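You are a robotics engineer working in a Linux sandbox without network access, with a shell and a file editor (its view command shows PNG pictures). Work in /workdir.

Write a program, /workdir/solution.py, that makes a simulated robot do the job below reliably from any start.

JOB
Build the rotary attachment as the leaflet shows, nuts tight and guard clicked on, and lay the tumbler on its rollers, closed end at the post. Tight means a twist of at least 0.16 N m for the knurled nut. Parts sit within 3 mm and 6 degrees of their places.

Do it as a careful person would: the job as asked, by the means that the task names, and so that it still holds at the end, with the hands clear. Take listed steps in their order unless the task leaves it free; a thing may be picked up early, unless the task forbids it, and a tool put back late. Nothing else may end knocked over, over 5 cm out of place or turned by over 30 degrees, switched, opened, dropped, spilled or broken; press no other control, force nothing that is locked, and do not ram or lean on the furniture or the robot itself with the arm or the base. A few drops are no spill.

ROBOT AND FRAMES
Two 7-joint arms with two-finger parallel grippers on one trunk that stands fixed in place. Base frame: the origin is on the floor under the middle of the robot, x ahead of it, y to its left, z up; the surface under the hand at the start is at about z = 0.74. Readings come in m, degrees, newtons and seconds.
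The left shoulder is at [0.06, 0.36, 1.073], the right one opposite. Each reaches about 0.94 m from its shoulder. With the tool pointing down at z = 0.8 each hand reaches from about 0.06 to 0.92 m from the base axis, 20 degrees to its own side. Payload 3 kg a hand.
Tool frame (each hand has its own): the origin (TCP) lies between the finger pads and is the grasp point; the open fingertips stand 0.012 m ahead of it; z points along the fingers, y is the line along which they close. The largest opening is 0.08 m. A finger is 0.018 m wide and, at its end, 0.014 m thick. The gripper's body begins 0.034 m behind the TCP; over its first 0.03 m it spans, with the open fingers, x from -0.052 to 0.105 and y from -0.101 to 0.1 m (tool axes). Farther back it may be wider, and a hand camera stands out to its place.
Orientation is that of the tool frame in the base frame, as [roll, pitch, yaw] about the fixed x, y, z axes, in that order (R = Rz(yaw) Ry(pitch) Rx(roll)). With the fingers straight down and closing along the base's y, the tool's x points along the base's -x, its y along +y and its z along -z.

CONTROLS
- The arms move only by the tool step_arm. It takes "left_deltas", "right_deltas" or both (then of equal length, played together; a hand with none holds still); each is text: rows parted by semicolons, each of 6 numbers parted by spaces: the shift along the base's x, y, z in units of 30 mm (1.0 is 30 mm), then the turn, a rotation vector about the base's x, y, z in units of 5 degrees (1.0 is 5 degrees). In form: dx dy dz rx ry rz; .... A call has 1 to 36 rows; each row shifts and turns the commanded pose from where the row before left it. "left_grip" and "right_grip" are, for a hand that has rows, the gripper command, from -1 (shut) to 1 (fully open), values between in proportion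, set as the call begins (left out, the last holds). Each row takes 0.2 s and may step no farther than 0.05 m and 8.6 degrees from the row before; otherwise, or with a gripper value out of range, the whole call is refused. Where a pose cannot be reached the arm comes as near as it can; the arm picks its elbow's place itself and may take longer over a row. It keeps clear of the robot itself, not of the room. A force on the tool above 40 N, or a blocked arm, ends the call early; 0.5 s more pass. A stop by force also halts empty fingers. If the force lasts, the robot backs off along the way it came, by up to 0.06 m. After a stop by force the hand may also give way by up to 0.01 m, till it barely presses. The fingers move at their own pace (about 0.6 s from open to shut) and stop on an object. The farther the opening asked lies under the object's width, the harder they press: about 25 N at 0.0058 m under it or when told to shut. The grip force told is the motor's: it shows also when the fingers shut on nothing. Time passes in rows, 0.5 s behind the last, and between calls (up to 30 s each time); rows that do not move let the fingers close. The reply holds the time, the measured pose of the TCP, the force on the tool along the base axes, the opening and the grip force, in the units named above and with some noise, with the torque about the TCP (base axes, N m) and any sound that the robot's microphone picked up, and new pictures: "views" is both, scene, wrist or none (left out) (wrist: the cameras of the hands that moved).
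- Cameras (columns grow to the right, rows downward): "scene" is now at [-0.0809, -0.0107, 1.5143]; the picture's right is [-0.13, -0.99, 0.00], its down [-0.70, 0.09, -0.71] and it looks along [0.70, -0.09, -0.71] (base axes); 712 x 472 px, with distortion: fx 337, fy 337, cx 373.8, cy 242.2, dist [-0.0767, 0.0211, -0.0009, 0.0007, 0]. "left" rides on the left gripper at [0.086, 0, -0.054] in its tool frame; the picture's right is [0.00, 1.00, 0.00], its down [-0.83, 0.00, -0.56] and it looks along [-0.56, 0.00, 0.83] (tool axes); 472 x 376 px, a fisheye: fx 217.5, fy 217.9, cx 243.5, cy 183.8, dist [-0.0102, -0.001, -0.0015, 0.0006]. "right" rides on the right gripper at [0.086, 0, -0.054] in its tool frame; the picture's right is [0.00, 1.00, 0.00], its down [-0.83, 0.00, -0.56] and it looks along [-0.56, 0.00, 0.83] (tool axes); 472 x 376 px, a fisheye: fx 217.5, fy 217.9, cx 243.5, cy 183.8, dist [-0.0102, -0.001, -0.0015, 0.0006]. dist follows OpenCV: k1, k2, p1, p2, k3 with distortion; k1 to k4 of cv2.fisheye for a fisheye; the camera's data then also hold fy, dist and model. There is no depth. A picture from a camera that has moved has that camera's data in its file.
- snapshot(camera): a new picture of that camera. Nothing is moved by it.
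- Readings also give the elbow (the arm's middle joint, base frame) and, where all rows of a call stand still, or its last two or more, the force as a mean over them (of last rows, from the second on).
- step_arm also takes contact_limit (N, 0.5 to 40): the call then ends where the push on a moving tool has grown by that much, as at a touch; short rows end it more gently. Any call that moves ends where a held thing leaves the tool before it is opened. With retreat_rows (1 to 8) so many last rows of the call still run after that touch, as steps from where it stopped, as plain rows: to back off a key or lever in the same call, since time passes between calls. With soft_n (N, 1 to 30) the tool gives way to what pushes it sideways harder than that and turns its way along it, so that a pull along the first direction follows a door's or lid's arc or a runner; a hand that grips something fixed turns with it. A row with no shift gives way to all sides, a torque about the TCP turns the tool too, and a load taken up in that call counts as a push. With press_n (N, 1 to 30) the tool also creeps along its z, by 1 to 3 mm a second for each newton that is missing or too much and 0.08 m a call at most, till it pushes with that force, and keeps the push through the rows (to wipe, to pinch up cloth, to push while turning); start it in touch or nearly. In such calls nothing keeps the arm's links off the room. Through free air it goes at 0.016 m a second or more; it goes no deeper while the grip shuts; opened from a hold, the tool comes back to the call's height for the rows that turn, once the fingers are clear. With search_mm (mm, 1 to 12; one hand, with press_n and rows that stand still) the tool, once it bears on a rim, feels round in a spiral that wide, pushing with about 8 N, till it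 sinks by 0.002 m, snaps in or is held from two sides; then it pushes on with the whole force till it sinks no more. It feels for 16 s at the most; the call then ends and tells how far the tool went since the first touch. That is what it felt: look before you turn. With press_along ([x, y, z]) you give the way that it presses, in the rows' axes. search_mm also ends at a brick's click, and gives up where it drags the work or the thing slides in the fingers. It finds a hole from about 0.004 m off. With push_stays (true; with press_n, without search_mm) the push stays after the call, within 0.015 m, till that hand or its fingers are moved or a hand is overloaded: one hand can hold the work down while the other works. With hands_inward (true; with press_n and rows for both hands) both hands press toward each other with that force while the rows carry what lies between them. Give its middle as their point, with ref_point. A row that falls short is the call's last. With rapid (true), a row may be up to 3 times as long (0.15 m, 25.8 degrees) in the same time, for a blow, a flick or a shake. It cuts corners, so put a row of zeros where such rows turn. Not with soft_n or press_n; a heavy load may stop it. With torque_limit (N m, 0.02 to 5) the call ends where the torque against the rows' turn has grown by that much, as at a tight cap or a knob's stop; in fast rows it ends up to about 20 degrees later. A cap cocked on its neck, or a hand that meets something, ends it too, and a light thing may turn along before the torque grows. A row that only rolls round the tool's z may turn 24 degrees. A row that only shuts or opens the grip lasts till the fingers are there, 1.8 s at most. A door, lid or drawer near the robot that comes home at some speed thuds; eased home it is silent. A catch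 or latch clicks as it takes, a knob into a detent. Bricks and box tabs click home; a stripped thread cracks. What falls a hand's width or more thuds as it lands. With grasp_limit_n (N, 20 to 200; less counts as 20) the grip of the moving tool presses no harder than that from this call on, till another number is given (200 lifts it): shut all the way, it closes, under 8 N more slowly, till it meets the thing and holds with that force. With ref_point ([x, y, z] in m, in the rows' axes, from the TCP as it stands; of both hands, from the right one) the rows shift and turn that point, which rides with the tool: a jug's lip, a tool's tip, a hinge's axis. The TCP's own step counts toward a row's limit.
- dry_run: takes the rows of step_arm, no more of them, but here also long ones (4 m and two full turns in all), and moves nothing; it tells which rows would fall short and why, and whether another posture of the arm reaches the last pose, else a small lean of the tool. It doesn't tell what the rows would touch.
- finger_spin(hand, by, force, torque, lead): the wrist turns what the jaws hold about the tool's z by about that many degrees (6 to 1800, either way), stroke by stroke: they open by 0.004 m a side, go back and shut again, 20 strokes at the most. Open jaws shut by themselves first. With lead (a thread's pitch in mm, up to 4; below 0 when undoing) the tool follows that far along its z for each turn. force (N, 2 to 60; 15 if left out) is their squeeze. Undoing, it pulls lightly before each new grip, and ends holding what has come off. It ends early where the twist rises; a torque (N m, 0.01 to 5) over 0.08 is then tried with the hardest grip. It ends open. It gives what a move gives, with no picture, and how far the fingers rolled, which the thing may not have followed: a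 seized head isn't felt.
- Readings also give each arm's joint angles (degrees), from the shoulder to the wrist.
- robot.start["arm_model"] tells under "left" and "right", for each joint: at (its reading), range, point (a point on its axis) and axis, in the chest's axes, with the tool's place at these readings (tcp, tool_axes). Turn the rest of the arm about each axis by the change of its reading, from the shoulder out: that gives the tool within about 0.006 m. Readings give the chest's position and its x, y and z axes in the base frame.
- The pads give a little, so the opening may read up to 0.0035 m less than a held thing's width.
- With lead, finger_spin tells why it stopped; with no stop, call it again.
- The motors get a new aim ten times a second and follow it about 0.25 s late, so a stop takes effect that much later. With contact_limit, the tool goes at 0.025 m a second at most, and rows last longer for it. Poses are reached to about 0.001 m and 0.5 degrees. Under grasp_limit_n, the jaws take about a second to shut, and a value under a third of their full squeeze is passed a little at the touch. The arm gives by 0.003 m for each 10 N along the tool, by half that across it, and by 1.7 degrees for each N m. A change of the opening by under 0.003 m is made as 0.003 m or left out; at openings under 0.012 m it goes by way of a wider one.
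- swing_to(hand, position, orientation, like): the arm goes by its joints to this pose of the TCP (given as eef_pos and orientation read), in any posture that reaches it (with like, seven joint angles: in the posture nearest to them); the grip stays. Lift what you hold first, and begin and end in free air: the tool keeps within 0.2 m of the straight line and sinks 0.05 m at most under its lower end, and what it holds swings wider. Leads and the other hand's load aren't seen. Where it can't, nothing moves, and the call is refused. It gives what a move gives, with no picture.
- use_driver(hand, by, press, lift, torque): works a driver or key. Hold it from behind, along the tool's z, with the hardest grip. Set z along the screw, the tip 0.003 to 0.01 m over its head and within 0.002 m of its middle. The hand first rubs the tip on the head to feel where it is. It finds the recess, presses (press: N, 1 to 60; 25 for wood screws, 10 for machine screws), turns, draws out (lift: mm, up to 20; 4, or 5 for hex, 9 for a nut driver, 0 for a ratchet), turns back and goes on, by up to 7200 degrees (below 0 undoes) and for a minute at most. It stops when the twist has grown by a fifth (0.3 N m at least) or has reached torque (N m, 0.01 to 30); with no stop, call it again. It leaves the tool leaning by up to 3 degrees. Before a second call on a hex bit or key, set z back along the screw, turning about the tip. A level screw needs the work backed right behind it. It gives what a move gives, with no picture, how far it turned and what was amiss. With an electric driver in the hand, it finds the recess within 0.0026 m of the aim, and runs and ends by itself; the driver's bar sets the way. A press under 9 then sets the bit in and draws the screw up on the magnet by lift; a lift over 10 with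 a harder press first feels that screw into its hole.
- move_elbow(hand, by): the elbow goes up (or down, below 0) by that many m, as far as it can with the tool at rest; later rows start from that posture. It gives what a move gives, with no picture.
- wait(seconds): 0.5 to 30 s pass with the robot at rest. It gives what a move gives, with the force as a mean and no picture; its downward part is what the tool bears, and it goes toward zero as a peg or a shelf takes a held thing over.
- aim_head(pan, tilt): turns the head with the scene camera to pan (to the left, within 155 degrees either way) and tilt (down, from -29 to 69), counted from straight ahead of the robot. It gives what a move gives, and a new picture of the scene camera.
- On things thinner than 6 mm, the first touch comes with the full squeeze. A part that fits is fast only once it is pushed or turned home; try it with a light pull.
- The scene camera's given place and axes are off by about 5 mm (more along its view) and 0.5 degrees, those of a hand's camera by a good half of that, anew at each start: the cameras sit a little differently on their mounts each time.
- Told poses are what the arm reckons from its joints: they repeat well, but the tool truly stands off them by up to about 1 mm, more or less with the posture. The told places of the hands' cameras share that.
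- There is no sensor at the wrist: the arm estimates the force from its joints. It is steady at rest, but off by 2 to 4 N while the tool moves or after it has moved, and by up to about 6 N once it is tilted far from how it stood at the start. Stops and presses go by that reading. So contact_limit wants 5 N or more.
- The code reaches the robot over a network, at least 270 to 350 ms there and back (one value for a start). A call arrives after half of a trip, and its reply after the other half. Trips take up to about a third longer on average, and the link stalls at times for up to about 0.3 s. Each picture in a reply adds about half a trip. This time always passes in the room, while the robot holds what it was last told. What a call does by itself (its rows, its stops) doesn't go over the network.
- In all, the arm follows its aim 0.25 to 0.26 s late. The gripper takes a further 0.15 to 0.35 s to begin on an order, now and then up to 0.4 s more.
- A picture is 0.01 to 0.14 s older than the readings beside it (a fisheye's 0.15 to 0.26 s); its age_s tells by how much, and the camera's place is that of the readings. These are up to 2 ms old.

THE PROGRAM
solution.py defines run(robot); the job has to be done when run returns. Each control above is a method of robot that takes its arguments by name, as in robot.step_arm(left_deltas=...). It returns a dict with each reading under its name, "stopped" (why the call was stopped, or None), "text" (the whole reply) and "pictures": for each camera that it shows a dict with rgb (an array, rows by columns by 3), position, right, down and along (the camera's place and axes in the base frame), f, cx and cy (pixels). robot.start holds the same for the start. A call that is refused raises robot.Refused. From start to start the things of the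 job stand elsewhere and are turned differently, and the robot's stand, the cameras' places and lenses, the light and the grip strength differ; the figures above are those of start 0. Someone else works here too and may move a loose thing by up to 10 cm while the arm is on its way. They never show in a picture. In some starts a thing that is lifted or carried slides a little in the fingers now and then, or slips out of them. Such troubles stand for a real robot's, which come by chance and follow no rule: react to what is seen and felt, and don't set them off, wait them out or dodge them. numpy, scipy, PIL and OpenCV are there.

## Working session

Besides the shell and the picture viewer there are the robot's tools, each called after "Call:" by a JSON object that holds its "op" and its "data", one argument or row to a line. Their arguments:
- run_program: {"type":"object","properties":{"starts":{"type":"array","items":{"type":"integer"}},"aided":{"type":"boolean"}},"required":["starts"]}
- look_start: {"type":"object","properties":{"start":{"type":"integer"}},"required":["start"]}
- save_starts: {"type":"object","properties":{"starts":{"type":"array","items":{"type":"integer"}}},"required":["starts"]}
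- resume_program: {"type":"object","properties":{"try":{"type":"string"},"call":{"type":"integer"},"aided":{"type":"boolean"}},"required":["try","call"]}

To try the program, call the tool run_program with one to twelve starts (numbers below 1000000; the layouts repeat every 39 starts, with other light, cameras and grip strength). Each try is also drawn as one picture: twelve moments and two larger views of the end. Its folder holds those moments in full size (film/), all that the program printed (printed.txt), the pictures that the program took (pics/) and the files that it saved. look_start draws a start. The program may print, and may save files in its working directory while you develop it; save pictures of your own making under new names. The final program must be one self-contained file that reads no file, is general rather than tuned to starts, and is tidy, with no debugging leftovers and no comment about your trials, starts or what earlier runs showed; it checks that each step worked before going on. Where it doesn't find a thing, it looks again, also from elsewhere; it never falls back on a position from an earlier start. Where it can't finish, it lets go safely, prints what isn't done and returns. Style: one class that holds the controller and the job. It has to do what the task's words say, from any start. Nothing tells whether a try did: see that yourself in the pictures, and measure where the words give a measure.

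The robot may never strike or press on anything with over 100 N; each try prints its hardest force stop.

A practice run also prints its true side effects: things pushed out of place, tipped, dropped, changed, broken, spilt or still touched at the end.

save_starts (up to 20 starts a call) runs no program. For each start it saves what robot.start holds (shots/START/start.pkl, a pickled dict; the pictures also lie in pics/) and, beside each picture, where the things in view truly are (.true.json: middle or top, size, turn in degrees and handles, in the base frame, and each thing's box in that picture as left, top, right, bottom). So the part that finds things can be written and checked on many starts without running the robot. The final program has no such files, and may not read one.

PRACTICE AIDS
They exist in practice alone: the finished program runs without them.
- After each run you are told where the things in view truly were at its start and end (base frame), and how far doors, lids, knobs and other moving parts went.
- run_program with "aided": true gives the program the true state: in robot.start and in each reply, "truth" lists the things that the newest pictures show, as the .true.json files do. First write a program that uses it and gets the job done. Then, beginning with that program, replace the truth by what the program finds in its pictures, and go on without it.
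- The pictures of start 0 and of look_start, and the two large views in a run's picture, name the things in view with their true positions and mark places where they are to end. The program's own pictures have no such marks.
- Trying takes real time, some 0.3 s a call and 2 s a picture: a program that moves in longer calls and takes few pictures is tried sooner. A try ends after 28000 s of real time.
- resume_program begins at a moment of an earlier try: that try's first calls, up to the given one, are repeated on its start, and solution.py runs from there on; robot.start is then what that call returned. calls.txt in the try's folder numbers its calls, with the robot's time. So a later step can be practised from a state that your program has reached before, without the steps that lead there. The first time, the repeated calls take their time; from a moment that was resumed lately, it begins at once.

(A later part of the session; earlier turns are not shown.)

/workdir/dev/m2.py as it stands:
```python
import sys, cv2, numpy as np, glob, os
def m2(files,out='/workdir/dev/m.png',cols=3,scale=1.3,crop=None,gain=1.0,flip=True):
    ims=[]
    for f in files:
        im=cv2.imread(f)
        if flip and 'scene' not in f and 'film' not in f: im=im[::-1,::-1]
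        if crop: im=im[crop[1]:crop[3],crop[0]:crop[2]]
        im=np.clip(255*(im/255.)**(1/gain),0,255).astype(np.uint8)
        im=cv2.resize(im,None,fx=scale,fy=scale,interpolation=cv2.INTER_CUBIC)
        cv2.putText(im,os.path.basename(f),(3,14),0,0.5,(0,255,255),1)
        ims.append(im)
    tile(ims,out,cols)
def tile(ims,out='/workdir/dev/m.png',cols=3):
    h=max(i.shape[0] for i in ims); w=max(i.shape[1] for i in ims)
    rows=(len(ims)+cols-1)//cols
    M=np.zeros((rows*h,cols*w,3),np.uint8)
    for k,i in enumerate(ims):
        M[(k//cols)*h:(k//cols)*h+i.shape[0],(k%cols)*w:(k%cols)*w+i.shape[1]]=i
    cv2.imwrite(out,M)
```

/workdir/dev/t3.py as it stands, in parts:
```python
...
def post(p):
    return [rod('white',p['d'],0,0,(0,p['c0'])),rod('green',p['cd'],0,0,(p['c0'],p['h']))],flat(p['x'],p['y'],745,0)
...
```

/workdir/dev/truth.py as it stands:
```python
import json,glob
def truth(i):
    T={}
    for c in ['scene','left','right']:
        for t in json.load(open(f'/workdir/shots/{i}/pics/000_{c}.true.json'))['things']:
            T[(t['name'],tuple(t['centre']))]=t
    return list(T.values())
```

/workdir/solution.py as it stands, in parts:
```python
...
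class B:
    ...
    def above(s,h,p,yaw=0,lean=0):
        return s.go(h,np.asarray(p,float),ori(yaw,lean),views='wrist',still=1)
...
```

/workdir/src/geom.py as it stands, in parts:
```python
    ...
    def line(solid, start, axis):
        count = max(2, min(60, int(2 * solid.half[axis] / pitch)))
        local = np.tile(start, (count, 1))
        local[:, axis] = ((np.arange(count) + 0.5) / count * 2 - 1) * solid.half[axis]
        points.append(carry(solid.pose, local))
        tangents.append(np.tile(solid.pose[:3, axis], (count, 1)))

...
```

View /workdir/dev/m.png

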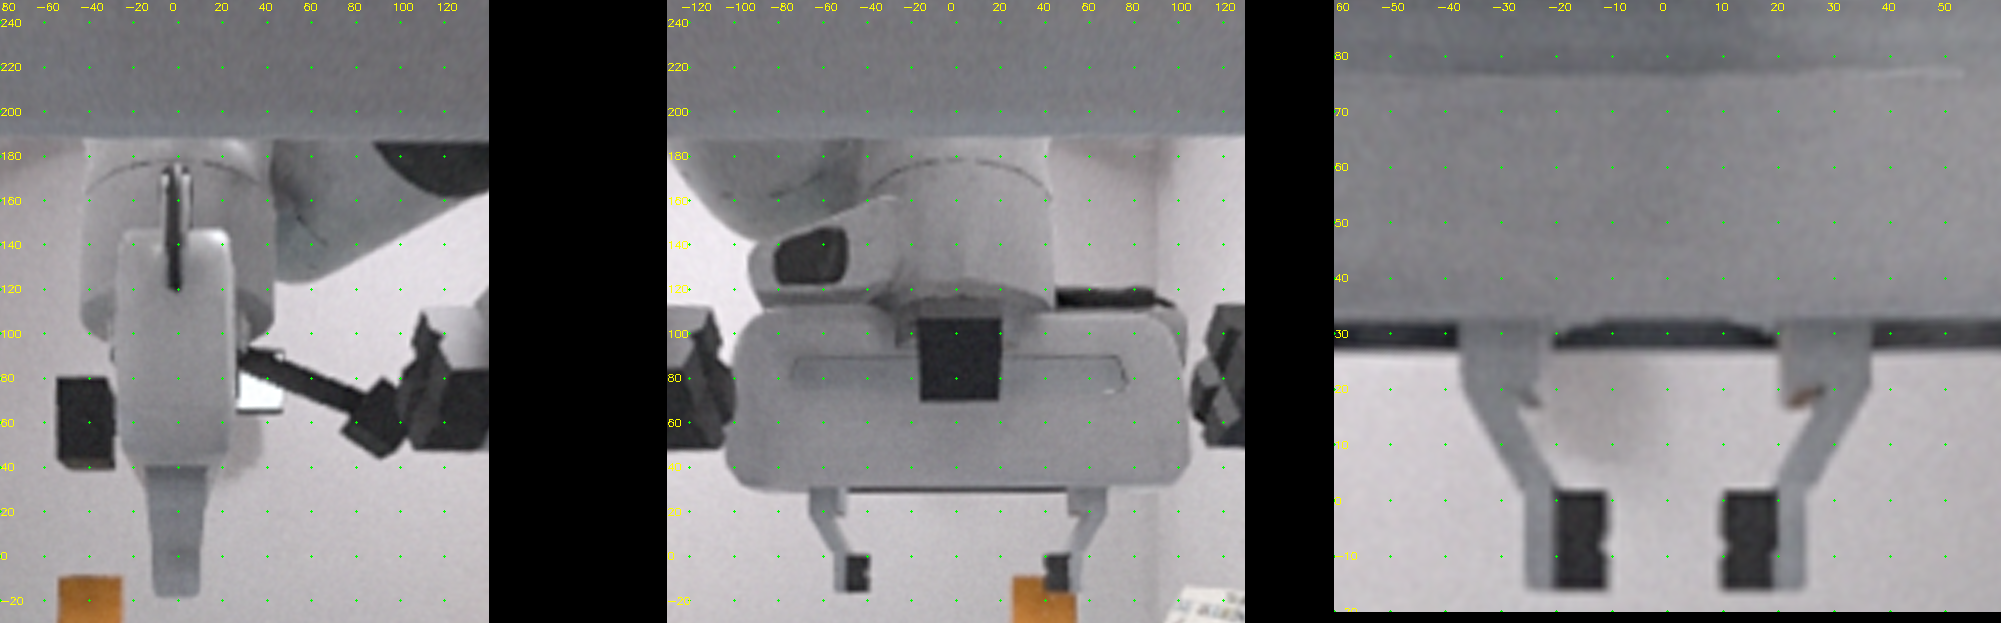

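View /workdir/dev/m1.png

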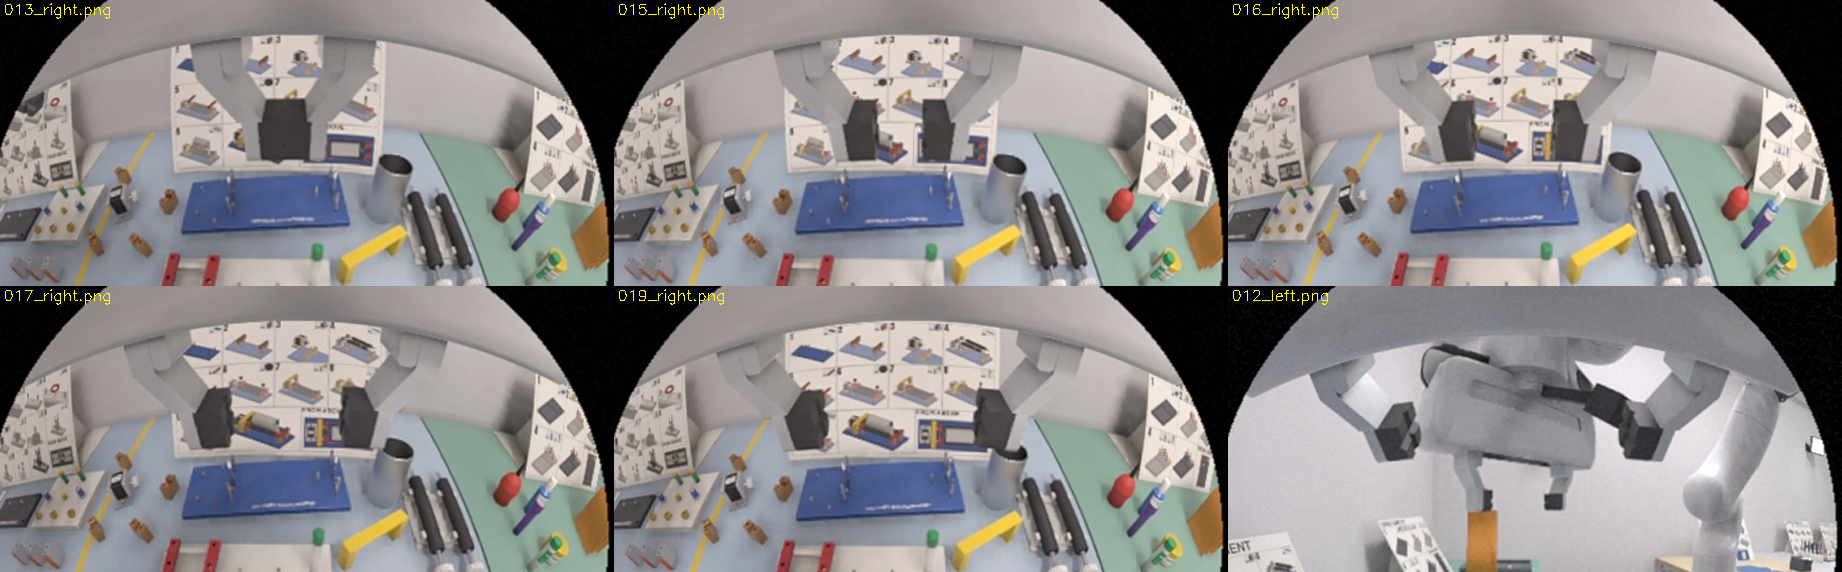

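```bash
cd /workdir
python3 - <<'EOF'
import sys; sys.path.insert(0,'/workdir/dev')
from truth import truth
import numpy as np
SL=np.array([.06,.36]); SR=np.array([.06,-.36])
print('st | blocks L max | motor L | farblock motor-end L | farblock tail L/R | roller place L/R | roller pick L(2) | tumbler L/R | guard L/R | post place L/R, gap tray-base')
for i in range(39):
    T=truth(i); g=lambda n:[t for t in T if t['name']==n]
    b=g('rotary base')[0]; a=np.radians(b['yaw']); c=np.array(b['centre'][:2]); U=np.array([np.cos(a),np.sin(a)]); V=np.array([-U[1],U[0]])
    P=lambda u,v:c+U*u/1000+V*v/1000
    L=lambda p:np.linalg.norm(np.array(p[:2])-SL); R=lambda p:np.linalg.norm(np.array(p[:2])-SR)
    m=g('stepper motor')[0]; ma=np.radians(m['yaw']); mc=np.array(m['centre'][:2])-0.009*np.array([np.cos(ma),np.sin(ma)])
    ro=g('drive roller'); tu=g('steel tumbler'); gu=g('gear guard'); post=g('stop post')[0]['centre']
    f=lambda x:'%3.0f'%(x*1000)
    print('%2d'%i,'|',len(g('bearing block')),f(max(L(t['centre']) for t in g('bearing block'))),'|',f(L(mc)),'%4d'%m['yaw'],'|',f(L(P(-54,24))),'|',f(L(P(118,24))),f(R(P(118,24))),'|',f(L(P(25,24))),f(R(P(25,24))),'|',*[f(L(r['centre'])) for r in ro],'|',*([f(L(tu[0]['centre'])),f(R(tu[0]['centre']))] if tu else ['  ?','  ?']),'|',f(L(gu[0]['centre'])),f(R(gu[0]['centre'])),'|',f(L(P(90,0))),f(R(P(90,0))),f(min(P(-140,-60)[0],P(140,-60)[0])-post[0]-.045))
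EOF
```

```text
st | blocks L max | motor L | farblock motor-end L | farblock tail L/R | roller place L/R | roller pick L(2) | tumbler L/R | guard L/R | post place L/R, gap tray-base
 0 | 4 786 | 705  -71 | 791 | 887 759 | 832 784 | 908 951 | 902 691 | 798 596 | 851 742  46
 1 | 4 794 | 658 -167 | 774 | 829 866 | 795 910 | 815 849 | 853 823 | 668 677 | 796 857  43
 2 | 4 782 | 591  157 | 812 | 865 808 | 832 855 | 908 948 | 809 640 | 767 558 | 832 800  37
 3 | 4 762 | 873  107 | 815 | 895 811 | 848 842 | 908 948 | 955 803 | 795 632 | 860 797  45
 4 | 4 597 | 836  -15 | 784 | 825 817 | 798 870 | 875 914 | 807 724 | 760 650 | 793 812  21
 5 | 4 606 | 703    7 | 728 | 780 810 | 747 860 | 805 843 | 828 780 | 728 670 | 747 804  44
 6 | 4 739 | 883  -72 | 775 | 839 872 | 800 911 | 844 881 | 822 760 | 713 648 | 805 861  39
 7 | 4 852 | 732  -71 | 786 | 859 852 | 816 887 | 844 881 | 831 752 | 713 649 | 824 839  40
 8 | 4 852 | 621 -113 | 753 | 803 843 | 772 891 | 815 849 | 850 822 | 706 672 | 770 836  25
 9 | 4 744 | 663   93 | 763 | 833 741 | 791 784 | 872 913 | 870 704 | 768 585 | 798 731  28
10 | 4 818 | 719    2 | 713 | 765 810 | 732 861 | 774 810 | 757 728 | 674 673 | 732 804  35
11 | 4 742 | 597  172 | 729 | 786 838 | 751 884 | 774 810 | 825 799 | 615 625 | 753 830  49
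12 | 4 682 | 841    3 | 781 | 815 835 | 793 891 | 844 881 | 874 813 | 713 669 | 784 832  26
13 | 4 757 | 813   87 | 735 | 792 757 | 757 808 | 838 878 | 874 771 | 693 575 | 758 751  19
14 | 4 727 | 801  109 | 776 | 820 858 | 792 908 | 815 849 | 868 847 | 703 682 | 788 852  42
15 | 4 878 | 689   25 | 815 | 876 784 | 839 827 | 908 948 | 885 717 | 781 620 | 842 775  26
16 | 4 875 | 856   33 | 797 | 875 841 | 829 873 | 875 914 | 918 815 | 759 626 | 840 827  42
17 | 4 762 | 671   88 | 802 | 874 725 | 831 766 | 908 951 | 904 691 | 814 569 | 839 715  32
18 | 4 731 | 665  -79 | 772 | 867 727 | 812 755 | 908 951 | 868 655 | 759 547 | 831 711  24
19 | 4 818 | 593   52 | 737 | 776 790 | 751 847 | 805 843 | 824 759 | 677 612 | 745 788  29
20 | 4 713 | 842 -140 | 716 | 770 818 | 736 868 | 774 810 | 801 784 | 666 661 | 736 812  38
21 | 4 604 | 817  123 | 726 | 806 819 | 759 854 | 838 878 | 845 766 | 687 530 | 771 806  29
22 | 4 803 | 641 -166 | 783 | 869 745 | 819 777 | 908 951 | 905 703 | 782 565 | 833 731  47
23 | 4 709 | 636  -83 | 777 | 868 772 | 816 801 | 872 913 | 842 661 | 748 501 | 832 757  48
24 | 4 663 | 750  -72 | 734 | 805 764 | 762 807 | 838 878 | 870 756 | 743 606 | 770 755  32
25 | 4 818 | 710 -111 | 779 | 849 844 | 807 882 | 844 881 | 855 780 | 704 637 | 814 833  34
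26 | 4 765 | 776   60 | 761 | 821 785 | 784 831 | 838 878 | 766 651 | 690 576 | 787 777  52
27 | 4 809 | 857  114 | 838 | 906 788 | 866 827 | 943 984 | 935 746 | 862 639 | 872 777  41
28 | 4 674 | 779  142 | 804 | 873 832 | 832 869 | 875 914 | 844 727 | 732 619 | 838 820  53
29 | 4 761 | 655  176 | 768 | 854 759 | 804 792 | 908 951 | 903 715 | 779 599 | 818 745  42
30 | 4 806 | 704  -58 | 724 | 787 786 | 749 832 | 805 843 | 850 777 | 672 610 | 753 778  35
31 | 4 735 | 623 -111 | 778 | 860 758 | 812 793 | 908 951 | 782 581 | 795 484 | 824 745  53
32 | 4 871 | 696  -19 | 803 | 880 793 | 835 828 | 908 948 | 925 775 | 765 617 | 844 780  35
33 | 4 670 | 826  -27 | 720 | 760 820 | 734 875 | 774 810 | 756 739 | 654 651 | 729 816  36
34 | 4 750 | 833  -82 | 811 | 864 856 | 831 901 | 885 919 | 896 824 | 772 688 | 831 848  16
35 | 4 710 | 784   -9 | 803 | 880 793 | 835 828 | 908 948 | 922 771 | 755 574 | 844 780  35
36 | 4 753 | 634  123 | 788 | 863 728 | 818 768 | 908 951 | 918 709 | 774 576 | 828 717  31
37 | 4 869 | 702   89 | 851 | 905 859 | 872 902 | 914 951 | 879 767 | 794 706 | 872 850  38
38 | 4 695 | 858  137 | 743 | 819 777 | 774 816 | 838 878 | 754 616 | 613 568 | 784 766  38
```

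```bash
cd /workdir
cat > dev/lib1.py <<'EOF'
import numpy as np, cv2, math
from scipy.spatial.transform import Rotation as Rot
DOWN=np.array([[-1.,0,0],[0,1,0],[0,0,-1]])
def Rz(d): return Rot.from_euler('z',d,degrees=True).as_matrix()
def Ry(d): return Rot.from_euler('y',d,degrees=True).as_matrix()
def Rx(d): return Rot.from_euler('x',d,degrees=True).as_matrix()
def ori(yaw=0,lean=0): return Rz(yaw)@Ry(-lean)@DOWN
class B:
    def __init__(s,robot):
        s.r=robot; s.last=robot.start; s.cmd={h:s.pose(h) for h in('left','right')}
        s.bc=np.array([.7564,-.0305,.74]); s.by=-86.32
    def P(s,u,v,z): return s.bc+Rz(s.by)@np.array([u,v,z])/1000
    def pose(s,h):
        return np.array(s.last[h+'_eef_pos']),Rot.from_euler('xyz',s.last[h+'_orientation'],degrees=True).as_matrix()
    def rep(s,h,tag,p=None):
        q,Q=s.pose(h); L=s.last
        print(h[0],tag,np.round(q*1000,1),'err',None if p is None else np.round((q-p)*1000,1),'F',L[h+'_contact_force'],'w',L[h+'_width'],'g',L[h+'_gripper_force'],'t',L['clock'],'STOP '+L['stopped'] if L['stopped'] else '',[l for l in L['text'].split('\n') if not l.startswith(('clock','left_','right_','chest','head','left joints','right joints'))] or '')
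    def go(s,h,p,R=None,step=0.04,turn=8,still=0,grip=None,tag='go',**kw):
        p0,R0=s.cmd[h]; p=np.asarray(p,float)
        if R is None: R=R0
        d=p-p0; w=Rot.from_matrix(R@R0.T).as_rotvec(degrees=True)
        n=max(1,math.ceil(np.linalg.norm(d)/step),math.ceil(np.linalg.norm(w)/turn))
        rows=[np.r_[d/n/0.03,w/n/5]]*n+[np.zeros(6)]*still
        if grip is not None: kw[h+'_grip']=grip
        while rows:
            part,rows=rows[:36],rows[36:]
            s.last=s.r.step_arm(**{h+'_deltas':';'.join(' '.join('%.4f'%v for v in r) for r in part)},**kw)
            if s.last['stopped']: break
        q,Q=s.pose(h)
        s.cmd[h]=(q,Q) if s.last['stopped'] or np.linalg.norm(q-p)>0.006 or 'press_n' in kw else (p,R)
        s.rep(h,tag,p)
    def up(s,h,z,**kw): p=s.cmd[h][0].copy(); p[2]=z; s.go(h,p,**kw)
    def grip(s,h,w,**kw): s.go(h,s.cmd[h][0],grip=w/0.04-1,tag='grip',**kw)
    def pick(s,h,p,R,w,z=0.88):
        s.go(h,[p[0],p[1],z],R,grip=w/0.04-1); s.go(h,p,step=0.02); s.grip(h,0); s.up(h,z)
    def put(s,h,p,R,dz,w,z=0.88,lim=8):
        s.go(h,[p[0],p[1],z],R); s.go(h,p+[0,0,dz],step=0.02,still=1,views='wrist',tag='hover')
        s.go(h,p-[0,0,0.002],step=0.004,contact_limit=lim,tag='insert')
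        s.grip(h,w); s.up(h,z)
EOF
cat dev/lib1.py > solution.py; cat >> solution.py <<'EOF'
def run(robot):
    b=B(robot); y0=b.by+90
    b.go('right',[0.5,-0.45,1.0],ori())
    for (x,y,yaw),(u,v) in zip(((.6557,.1714,61.2),(.753,.145,-13),(.66,.276,37)),((-54,24),(-54,-24),(118,-24))):
        if u>0:
            b.pick('left',[x,y,.771],ori(yaw,20),.04); b.put('left',b.P(u,v,43),ori(y0,20),.049,.03)
        else:
            b.pick('left',[x,y,.771],ori(yaw),.04); b.put('left',b.P(u,v,43),ori(y0),.049,.03)
    b.pick('left',[.843,.292,.771],ori(63),.04)
    b.go('left',[.70,.08,.88],ori(0)); b.go('left',[.68,.19,.88],ori(0)); b.go('left',[.68,.19,.7705],contact_limit=8); b.grip('left',.04); b.up('left',.88)
    b.pick('left',[.7569,.2561,.775],ori(19.4),.08); b.grip('left',0)
EOF
python3 - <<'EOF'
s=open('/workdir/solution.py').read()
i=s.index("    b.pick('left',[.843")
s=s[:i]+"""    b.pick('left',[.7569,.2561,.775],ori(-70.6),.06); b.put('left',b.P(-113.5,0,47),ori(b.by),.02,.06)
    b.go('left',b.P(-54,0,140),ori(y0),views='both',still=1)
"""
open('/workdir/solution.py','w').write(s)
EOF
```

```text
(no output)
```

Call:
{"op": "run_program", "data": {
  "starts": [0]
}}

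```text
start 0: the program ran to its end; ended at 76 s after 38 calls; force stops 0; side effects: none; picture: runs/007_start0/film.png
truly, at the start (base frame, m): rotary base middle [0.756, -0.031, 0.776], turned -86.0 degrees; bearing block middle [0.753, 0.145, 0.757], turned 77.0 degrees; bearing block middle [0.656, 0.171, 0.757], turned 151.0 degrees; bearing block middle [0.66, 0.276, 0.757], turned -53.0 degrees; bearing block middle [0.843, 0.292, 0.757], turned -27.0 degrees; stepper motor middle [0.76, 0.247, 0.763], turned -71.0 degrees; drive roller middle [0.682, -0.301, 0.763], turned -90.0 degrees; drive roller middle [0.682, -0.359, 0.763], turned -90.0 degrees; keeper bar middle [0.595, 0.1, 0.758], turned -90.0 degrees; keeper bar middle [0.592, 0.036, 0.758], turned -92.0 degrees; stop post middle [0.595, -0.11, 0.793], turned 0.0 degrees; steel tumbler middle [0.739, -0.234, 0.796], turned -13.0 degrees; knurled nut middle [0.554, -0.023, 0.752], turned -52.0 degrees; knurled nut middle [0.532, -0.092, 0.751], turned -94.0 degrees; gear guard middle [0.633, -0.196, 0.767], turned 31.0 degrees; gripper finger middle [0.595, 0.36, 0.764], turned 8.0 degrees
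truly, at the end (base frame, m): rotary base middle [0.756, -0.031, 0.776], turned -86.0 degrees; bearing block middle [0.729, 0.022, 0.771], turned 93.0 degrees; bearing block middle [0.777, 0.025, 0.771], turned 94.0 degrees; bearing block middle [0.739, -0.15, 0.771], turned -89.0 degrees; bearing block middle [0.843, 0.292, 0.757], turned -27.0 degrees; stepper motor middle [0.749, 0.073, 0.777], turned -87.0 degrees; drive roller middle [0.682, -0.301, 0.763], turned -90.0 degrees; drive roller middle [0.682, -0.359, 0.763], turned -90.0 degrees; keeper bar middle [0.595, 0.1, 0.758], turned -90.0 degrees; keeper bar middle [0.592, 0.036, 0.758], turned -92.0 degrees; stop post middle [0.595, -0.11, 0.793], turned 0.0 degrees; steel tumbler middle [0.739, -0.235, 0.796], turned -13.0 degrees; knurled nut middle [0.554, -0.023, 0.752], turned -52.0 degrees; knurled nut middle [0.532, -0.092, 0.751], turned -94.0 degrees; gear guard middle [0.633, -0.196, 0.767], turned 31.0 degrees; leaflet middle [0.942, -0.045, 0.873], turned -91.0 degrees
 t 36.0  
l go [729.1  23.1 879.1] err [ 0.1  1.8 -0.9] F [0.1, -0.8, -1.1] w 0.03 g 0.0 t 37.4  
l go [659.6 276.8 879.5] err [-0.4  0.8 -0.5] F [0.0, -1.0, 0.9] w 0.0399 g 0.0 t 39.7  
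l go [659.5 276.8 770.1] err [-0.5  0.8 -0.9] F [0.7, -2.0, 1.1] w 0.0399 g 0.0 t 41.7  
l grip [659.5 276.6 770.4] err [-0.5  0.6 -0.6] F [1.0, -2.0, 1.6] w 0.0158 g 25.2 t 43.2  
l go [659.2 277.4 879.2] err [-0.8  1.4 -0.8] F [-0.2, -1.0, -0.2] w 0.0158 g 25.1 t 44.6  
l go [ 739.9 -148.8  880.1] err [-0.1  1.   0.1] F [-0.2, -0.5, 1.5] w 0.0158 g 25.2 t 47.8  
l hover [ 739.7 -148.2  831.9] err [-0.3  1.6 -0.1] F [1.1, -0.5, 0.6] w 0.0158 g 24.9 t 49.4  
l insert [ 740.6 -149.7  823.3] err [ 0.6  0.1 42.3] F [-0.3, 0.7, 1.0] w 0.0158 g 25.3 t 51.4 STOP stopped in row 5 (left hand): the force on the tool changed by as much as was asked; the commanded pose now lies on the row's line, as far along as the tool got ["stopped in row 5 (left hand): the force on the tool changed by as much as was asked; the commanded pose now lies on the row's line, as far along as the tool got"]
l grip [ 739.9 -149.   823.8] err [-0.7  0.7  0.5] F [0.3, -0.2, 2.4] w 0.03 g 0.0 t 52.9  
l go [ 739.8 -148.6  879.3] err [-0.8  1.1 -0.7] F [-1.7, -1.1, 1.4] w 0.03 g 0.1 t 54.1  
l go [755.6 257.4 879.9] err [-1.3  1.3 -0.1] F [-0.2, -0.8, 0.6] w 0.0601 g 0.1 t 57.2  
l go [755.9 257.  774.4] err [-1.   0.9 -0.6] F [1.3, -0.7, 0.3] w 0.0601 g 0.1 t 59.3  
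l grip [756.  257.4 774.4] err [-0.9  1.3 -0.6] F [0.9, -0.5, -0.1] w 0.0419 g 24.9 t 61.2  
l go [755.5 257.2 878.3] err [-1.4  1.1 -1.7] F [0.1, -0.4, -4.9] w 0.0419 g 24.8 t 62.7  
l go [748.5  83.9 879.4] err [-0.6  1.1 -0.6] F [0.7, -0.4, -3.5] w 0.0419 g 24.5 t 64.5  
l hover [748.2  83.5 806.7] err [-0.9  0.7 -0.3] F [-0.2, 0.5, -2.2] w 0.0419 g 25.4 t 66.4  
l insert [749.   84.4 788.5] err [-0.1  1.6  3.5] F [2.2, -2.2, -2.1] w 0.0419 g 25.1 t 68.8 STOP stopped in row 6 (left hand): the force on the tool changed by as much as was asked; the commanded pose now lies on the row's line, as far along as the tool got ["stopped in row 6 (left hand): the force on the tool changed by as much as was asked; the commanded pose now lies on the row's line, as far along as the tool got"]
l grip [748.4  83.7 788.6] err [-0.6 -0.7  0.1] F [1.5, -0.8, 0.5] w 0.0601 g 0.0 t 70.1  
l go [748.3  83.8 880.5] err [-0.7 -0.6  0.5] F [0.4, -1.1, 0.9] w 0.0601 g 0.1 t 71.8  
l go [752.1  22.4 880.1] err [-0.8 -1.   0.1] F [1.0, -0.3, 0.8] w 0.0601 g 0.1 t 75.2
```

```bash
cd /workdir; grep -E "hover|insert" runs/007_start0/printed.txt | cut -c1-130; python3 - <<'EOF'
import sys; sys.path.insert(0,'/workdir/dev')
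from m2 import *
L=sorted(glob.glob('/workdir/runs/007_start0/pics/*left.png'))[1:]
m2(L,cols=5,scale=1.9,crop=(130,50,340,250),gain=1.3)
EOF
```

```text
l hover [776.6  25.  832. ] err [-0.3  0.1 -0. ] F [-0.5, -0.2, -0.8] w 0.0158 g 25.5 t 13.6  
l insert [777.6  25.1 785. ] err [0.7 0.2 4. ] F [0.1, -0.3, 5.4] w 0.0158 g 25.0 t 17.2  
l hover [728.8  22.3 831.8] err [-0.2  0.5 -0.2] F [0.6, -0.6, -1.4] w 0.0158 g 25.0 t 30.8  
l insert [729.   21.3 785.4] err [ 0.  -0.5  4.4] F [1.4, 0.1, 1.9] w 0.0158 g 24.9 t 34.7 STOP stopped in row 13 (left hand): the
l hover [ 739.7 -148.2  831.9] err [-0.3  1.6 -0.1] F [1.1, -0.5, 0.6] w 0.0158 g 24.9 t 49.4  
l insert [ 740.6 -149.7  823.3] err [ 0.6  0.1 42.3] F [-0.3, 0.7, 1.0] w 0.0158 g 25.3 t 51.4 STOP stopped in row 5 (left hand): 
l hover [748.2  83.5 806.7] err [-0.9  0.7 -0.3] F [-0.2, 0.5, -2.2] w 0.0419 g 25.4 t 66.4  
l insert [749.   84.4 788.5] err [-0.1  1.6  3.5] F [2.2, -2.2, -2.1] w 0.0419 g 25.1 t 68.8 STOP stopped in row 6 (left hand): th
```

View /workdir/dev/m.png

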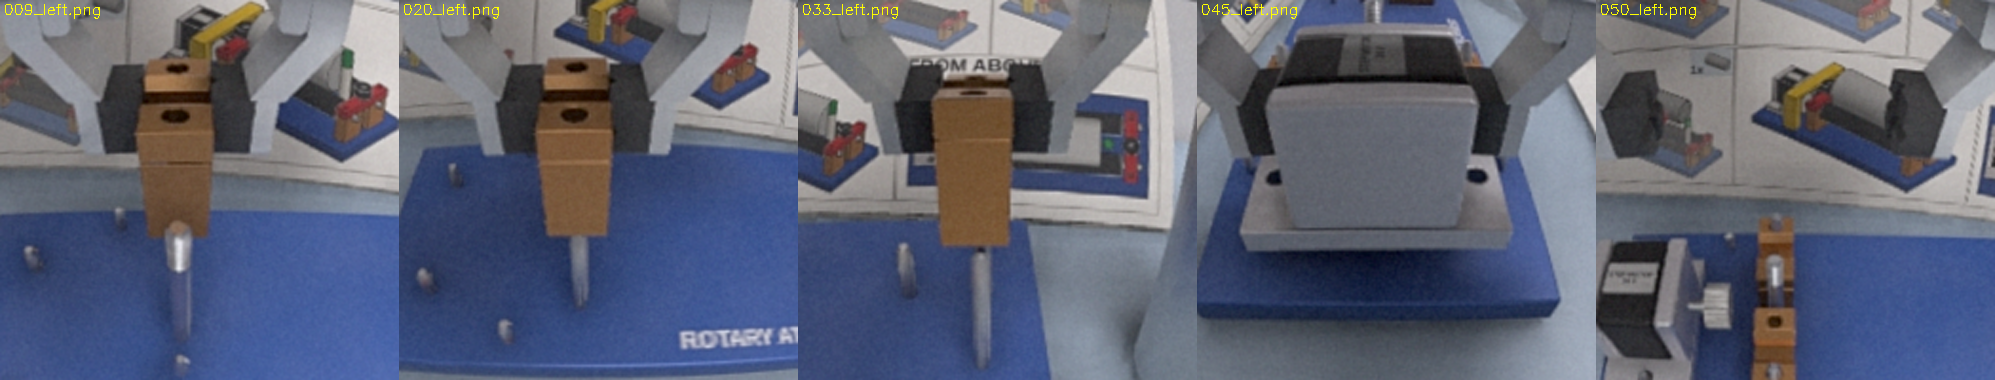

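```bash
cd /workdir
cat dev/lib1.py > solution.py; cat >> solution.py <<'EOF'
def run(robot):
    b=B(robot); y0=b.by+90
    b.pick('left',[.843,.292,.771],ori(63),.04)
    b.go('left',[.66,.0,.90],ori(0)); b.go('left',[.665,-.03,.88],ori(0)); b.go('left',[.665,-.03,.7705],contact_limit=8); b.grip('left',.04); b.up('left',.9)
    b.go('left',[.55,.35,1.0],ori(0))
    b.go('right',[.665,-.03,.95],ori(0))
    b.pick('right',[.665,-.03,.771],ori(0),.04); b.put('right',b.P(118,24,45),ori(y0),.049,.03,lim=12)
    for y,v in ((-.301,24),(-.359,-24)):
        b.up('right',.96); b.go('right',[.68,y,.96],ori(90)); b.go('right',[.68,y,.96],ori(180))
        b.pick('right',[.692,y,.766],ori(180),.05,.96); b.go('right',b.cmd['right'][0],still=3,tag='weigh')
        b.put('right',b.P(33,v,48),ori(b.by+180),.02,.036,.96)
    b.go('right',[.6,-.3,1.0],ori(0))
    for (x,y,yaw),u in (((.5953,.1003,0),-54),((.592,.036,-2),118)):
        h='left' if u<0 else 'right'
        if u>0: b.go('left',[.55,.35,1.0],ori(0))
        b.pick(h,[x,y,.765],ori(yaw),.035,.9); b.put(h,b.P(u,0,61),ori(y0),.028,.03,.9,lim=12)
    b.pick('right',[.5545,-.023,.760],ori(0),.045,.9)
    p=b.P(118,0,73+15)
    b.go('right',[p[0],p[1],.9]); b.go('right',p+[0,0,.006],step=.02,still=1,views='both',tag='hover')
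    b.go('right',p-[0,0,.012],step=.003,contact_limit=6,tag='touch',views='wrist')
    for i in range(3):
        b.last=robot.finger_spin(hand='right',by=720,lead=1.0,torque=0.25); b.rep('right','spin')
        robot.snapshot(camera='right')
EOF
```

```text
(no output)
```

Call:
{"op": "resume_program", "data": {
  "try": "007_start0",
  "call": 38
}}

```text
start 0: the program ran to its end; ended at 417 s after 79 calls; force stops 0; side effects: none; picture: runs/008_start0/film.png
truly, at the start (base frame, m): rotary base middle [0.756, -0.031, 0.776], turned -86.0 degrees; bearing block middle [0.753, 0.145, 0.757], turned 77.0 degrees; bearing block middle [0.656, 0.171, 0.757], turned 151.0 degrees; bearing block middle [0.66, 0.276, 0.757], turned -53.0 degrees; bearing block middle [0.843, 0.292, 0.757], turned -27.0 degrees; stepper motor middle [0.76, 0.247, 0.763], turned -71.0 degrees; drive roller middle [0.682, -0.301, 0.763], turned -90.0 degrees; drive roller middle [0.682, -0.359, 0.763], turned -90.0 degrees; keeper bar middle [0.595, 0.1, 0.758], turned -90.0 degrees; keeper bar middle [0.592, 0.036, 0.758], turned -92.0 degrees; stop post middle [0.595, -0.11, 0.793], turned 0.0 degrees; steel tumbler middle [0.739, -0.234, 0.796], turned -13.0 degrees; knurled nut middle [0.554, -0.023, 0.752], turned -52.0 degrees; knurled nut middle [0.532, -0.092, 0.751], turned -94.0 degrees; gear guard middle [0.633, -0.196, 0.767], turned 31.0 degrees; gripper finger middle [0.595, 0.36, 0.764], turned 8.0 degrees
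truly, at the end (base frame, m): rotary base middle [0.752, -0.034, 0.776], turned -88.0 degrees; bearing block middle [0.726, 0.019, 0.771], turned 92.0 degrees; bearing block middle [0.775, 0.021, 0.771], turned 92.0 degrees; bearing block middle [0.732, -0.153, 0.771], turned -89.0 degrees; bearing block middle [0.78, -0.151, 0.771], turned -88.0 degrees; stepper motor middle [0.749, 0.07, 0.777], turned -88.0 degrees; drive roller middle [0.777, -0.058, 0.784], turned -178.0 degrees; drive roller middle [0.729, -0.058, 0.784], turned -178.0 degrees; keeper bar middle [0.751, 0.02, 0.794], turned -88.0 degrees; keeper bar middle [0.756, -0.152, 0.794], turned -88.0 degrees; stop post middle [0.595, -0.11, 0.793], turned 0.0 degrees; steel tumbler middle [0.665, -0.148, 0.796], turned -52.0 degrees; knurled nut middle [0.756, -0.152, 0.806], turned -78.0 degrees; knurled nut middle [0.532, -0.092, 0.751], turned -94.0 degrees; gear guard middle [0.633, -0.196, 0.767], turned 31.0 degrees; leaflet middle [0.942, -0.045, 0.873], turned -91.0 degrees
 F [-0.3, -0.6, 1.4] w 0.0363 g 0.0 t 207.5  
r grip [592.4  35.5 764.5] err [ 0.4 -0.5 -0.5] F [-0.9, -0.1, 1.6] w 0.0152 g 24.6 t 208.9  
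r go [592.1  35.2 899.5] err [ 0.1 -0.8 -0.5] F [-0.9, 0.3, 2.4] w 0.0152 g 24.8 t 210.6  
r go [ 764.  -148.1  900.3] err [0.  0.2 0.3] F [-0.4, -0.3, 0.4] w 0.0152 g 24.7 t 212.9  
r hover [ 764.8 -148.4  828.4] err [ 0.8 -0.1 -0.6] F [-1.9, -0.5, 1.9] w 0.0152 g 24.9 t 214.7  
r insert [ 764.5 -148.6  817.3] err [ 0.5 -0.3 18.3] F [-0.8, -1.0, 2.7] w 0.0152 g 24.9 t 216.8 STOP stopped in row 5 (right hand): the force on the tool changed by as much as was asked; the commanded pose now lies on the row's line, as far along as the tool got ["stopped in row 5 (right hand): the force on the tool changed by as much as was asked; the commanded pose now lies on the row's line, as far along as the tool got"]
r grip [ 764.4 -148.6  817.4] err [-0.1  0.   0.1] F [-0.7, -0.8, 2.3] w 0.0304 g 0.1 t 218.3  
r go [ 765.  -148.2  900.2] err [0.5 0.4 0.2] F [-0.3, -0.7, 2.2] w 0.0304 g 0.2 t 219.7  
r go [554.4 -23.  899.5] err [-0.1  0.  -0.5] F [0.2, -1.6, 1.8] w 0.0452 g 0.1 t 222.1  
r go [555.1 -22.8 760.1] err [0.6 0.2 0.1] F [0.2, -0.2, 2.7] w 0.0452 g 0.0 t 224.6  
r grip [554.9 -22.9 760. ] err [0.4 0.1 0. ] F [0.7, -0.1, 2.7] w 0.0221 g 24.6 t 226.5  
r go [553.9 -23.5 900.1] err [-0.6 -0.5  0.1] F [-0.6, 0.2, 2.5] w 0.0221 g 25.6 t 228.2  
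r go [ 763.6 -148.5  899.6] err [-0.4 -0.2 -0.4] F [-0.9, 0.0, 2.2] w 0.0218 g 24.7 t 230.4  
r hover [ 763.7 -147.9  833.9] err [-0.3  0.4 -0.1] F [0.7, -0.3, 2.4] w 0.0218 g 24.9 t 232.3  
r touch [ 764.  -148.5  819.9] err [ 0.  -0.2  3.9] F [0.3, -0.5, 5.0] w 0.0218 g 25.2 t 235.1 STOP stopped in row 7 (right hand): the force on the tool changed by as much as was asked; the commanded pose now lies on the row's line, as far along as the tool got ["stopped in row 7 (right hand): the force on the tool changed by as much as was asked; the commanded pose now lies on the row's line, as far along as the tool got"]
r spin [ 760.6 -148.9  819. ] err None F [-1.0, -1.2, 2.3] w 0.035 g 0.0 t 299.4  ['fingers rolled: 720.0', 'strokes: 8']
r spin [ 759.2 -150.7  818.3] err None F [1.2, -1.4, 2.6] w 0.035 g 0.1 t 353.9  ['fingers rolled: 720.0', 'strokes: 8']
r spin [ 756.1 -152.2  818.7] err None F [-0.5, -3.0, 0.0] w 0.035 g 0.1 t 416.1 STOP the twist at the wrist rose to the torque asked for ['fingers rolled: 651.0', 'strokes: 8', 'stopped: the twist at the wrist rose to the torque asked for']
```

```bash
cd /workdir; grep -E "hover|insert|weigh|STOP" runs/008_start0/printed.txt | cut -c1-110; grep -E "spin|snap" runs/008_start0/calls.txt; python3 - <<'EOF'
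import sys; sys.path.insert(0,'/workdir/dev')
from m2 import *
L=sorted(glob.glob('/workdir/runs/008_start0/pics/*t.png'))
print([os.path.basename(l) for l in L])
m2([l for l in L if 'right' in l][-10:],cols=5,scale=1.5,crop=(110,40,360,250),gain=1.3)
EOF
```

```text
r hover [ 788.1 -146.1  833.4] err [ 0.2  0.6 -0.6] F [-1.5, 0.3, 1.5] w 0.0158 g 25.1 t 113.8  
r insert [ 788.  -146.7  784.9] err [0.1 0.  1.9] F [-2.4, -1.6, 3.1] w 0.0158 g 25.0 t 117.5  
r weigh [ 692.1 -300.5  960.2] err [0.1 0.5 0.2] F [1.0, -0.9, 0.7] w 0.0254 g 25.3 t 138.1  
r hover [782.5 -61.7 808.1] err [0.  0.2 0.1] F [-0.1, -1.4, 0.8] w 0.0254 g 25.0 t 143.9  
r insert [782.5 -62.1 800.3] err [ 0.  -0.2 14.3] F [-1.4, -1.3, 1.0] w 0.0254 g 24.8 t 145.7 STOP stopped in 
r weigh [ 691.8 -358.1  960.1] err [-0.2  0.9  0.1] F [0.1, -1.0, 0.5] w 0.0251 g 25.1 t 166.0  
r hover [734.6 -65.  808.4] err [ 0.  -0.   0.4] F [-0.4, -0.3, -0.6] w 0.0251 g 24.3 t 172.1  
r insert [734.7 -64.5 786.8] err [0.1 0.5 0.8] F [-2.8, -0.2, 2.1] w 0.0251 g 24.8 t 174.3  
l hover [752.1  22.7 829.1] err [-0.8 -0.7  0.1] F [0.3, -0.3, 0.7] w 0.0152 g 24.9 t 194.0  
l insert [752.3  22.8 800.3] err [-0.6 -0.6  1.3] F [-1.2, -0.3, 3.1] w 0.0152 g 25.0 t 196.7  
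r hover [ 764.8 -148.4  828.4] err [ 0.8 -0.1 -0.6] F [-1.9, -0.5, 1.9] w 0.0152 g 24.9 t 214.7  
r insert [ 764.5 -148.6  817.3] err [ 0.5 -0.3 18.3] F [-0.8, -1.0, 2.7] w 0.0152 g 24.9 t 216.8 STOP stopped 
r hover [ 763.7 -147.9  833.9] err [-0.3  0.4 -0.1] F [0.7, -0.3, 2.4] w 0.0218 g 24.9 t 232.3  
r touch [ 764.  -148.5  819.9] err [ 0.  -0.2  3.9] F [0.3, -0.5, 5.0] w 0.0218 g 25.2 t 235.1 STOP stopped in
r spin [ 756.1 -152.2  818.7] err None F [-0.5, -3.0, 0.0] w 0.035 g 0.1 t 416.1 STOP the twist at the wrist r
112 299.4 s finger_spin
113 299.8 s snapshot
114 353.9 s finger_spin
115 354.3 s snapshot
116 416.1 s finger_spin
117 416.4 s snapshot
['051_left.png', '073_right.png', '090_right.png', '106_right.png', '118_left.png', '130_right.png', '141_right.png', '142_right.png', '145_right.png', '148_right.png', '151_right.png']
```

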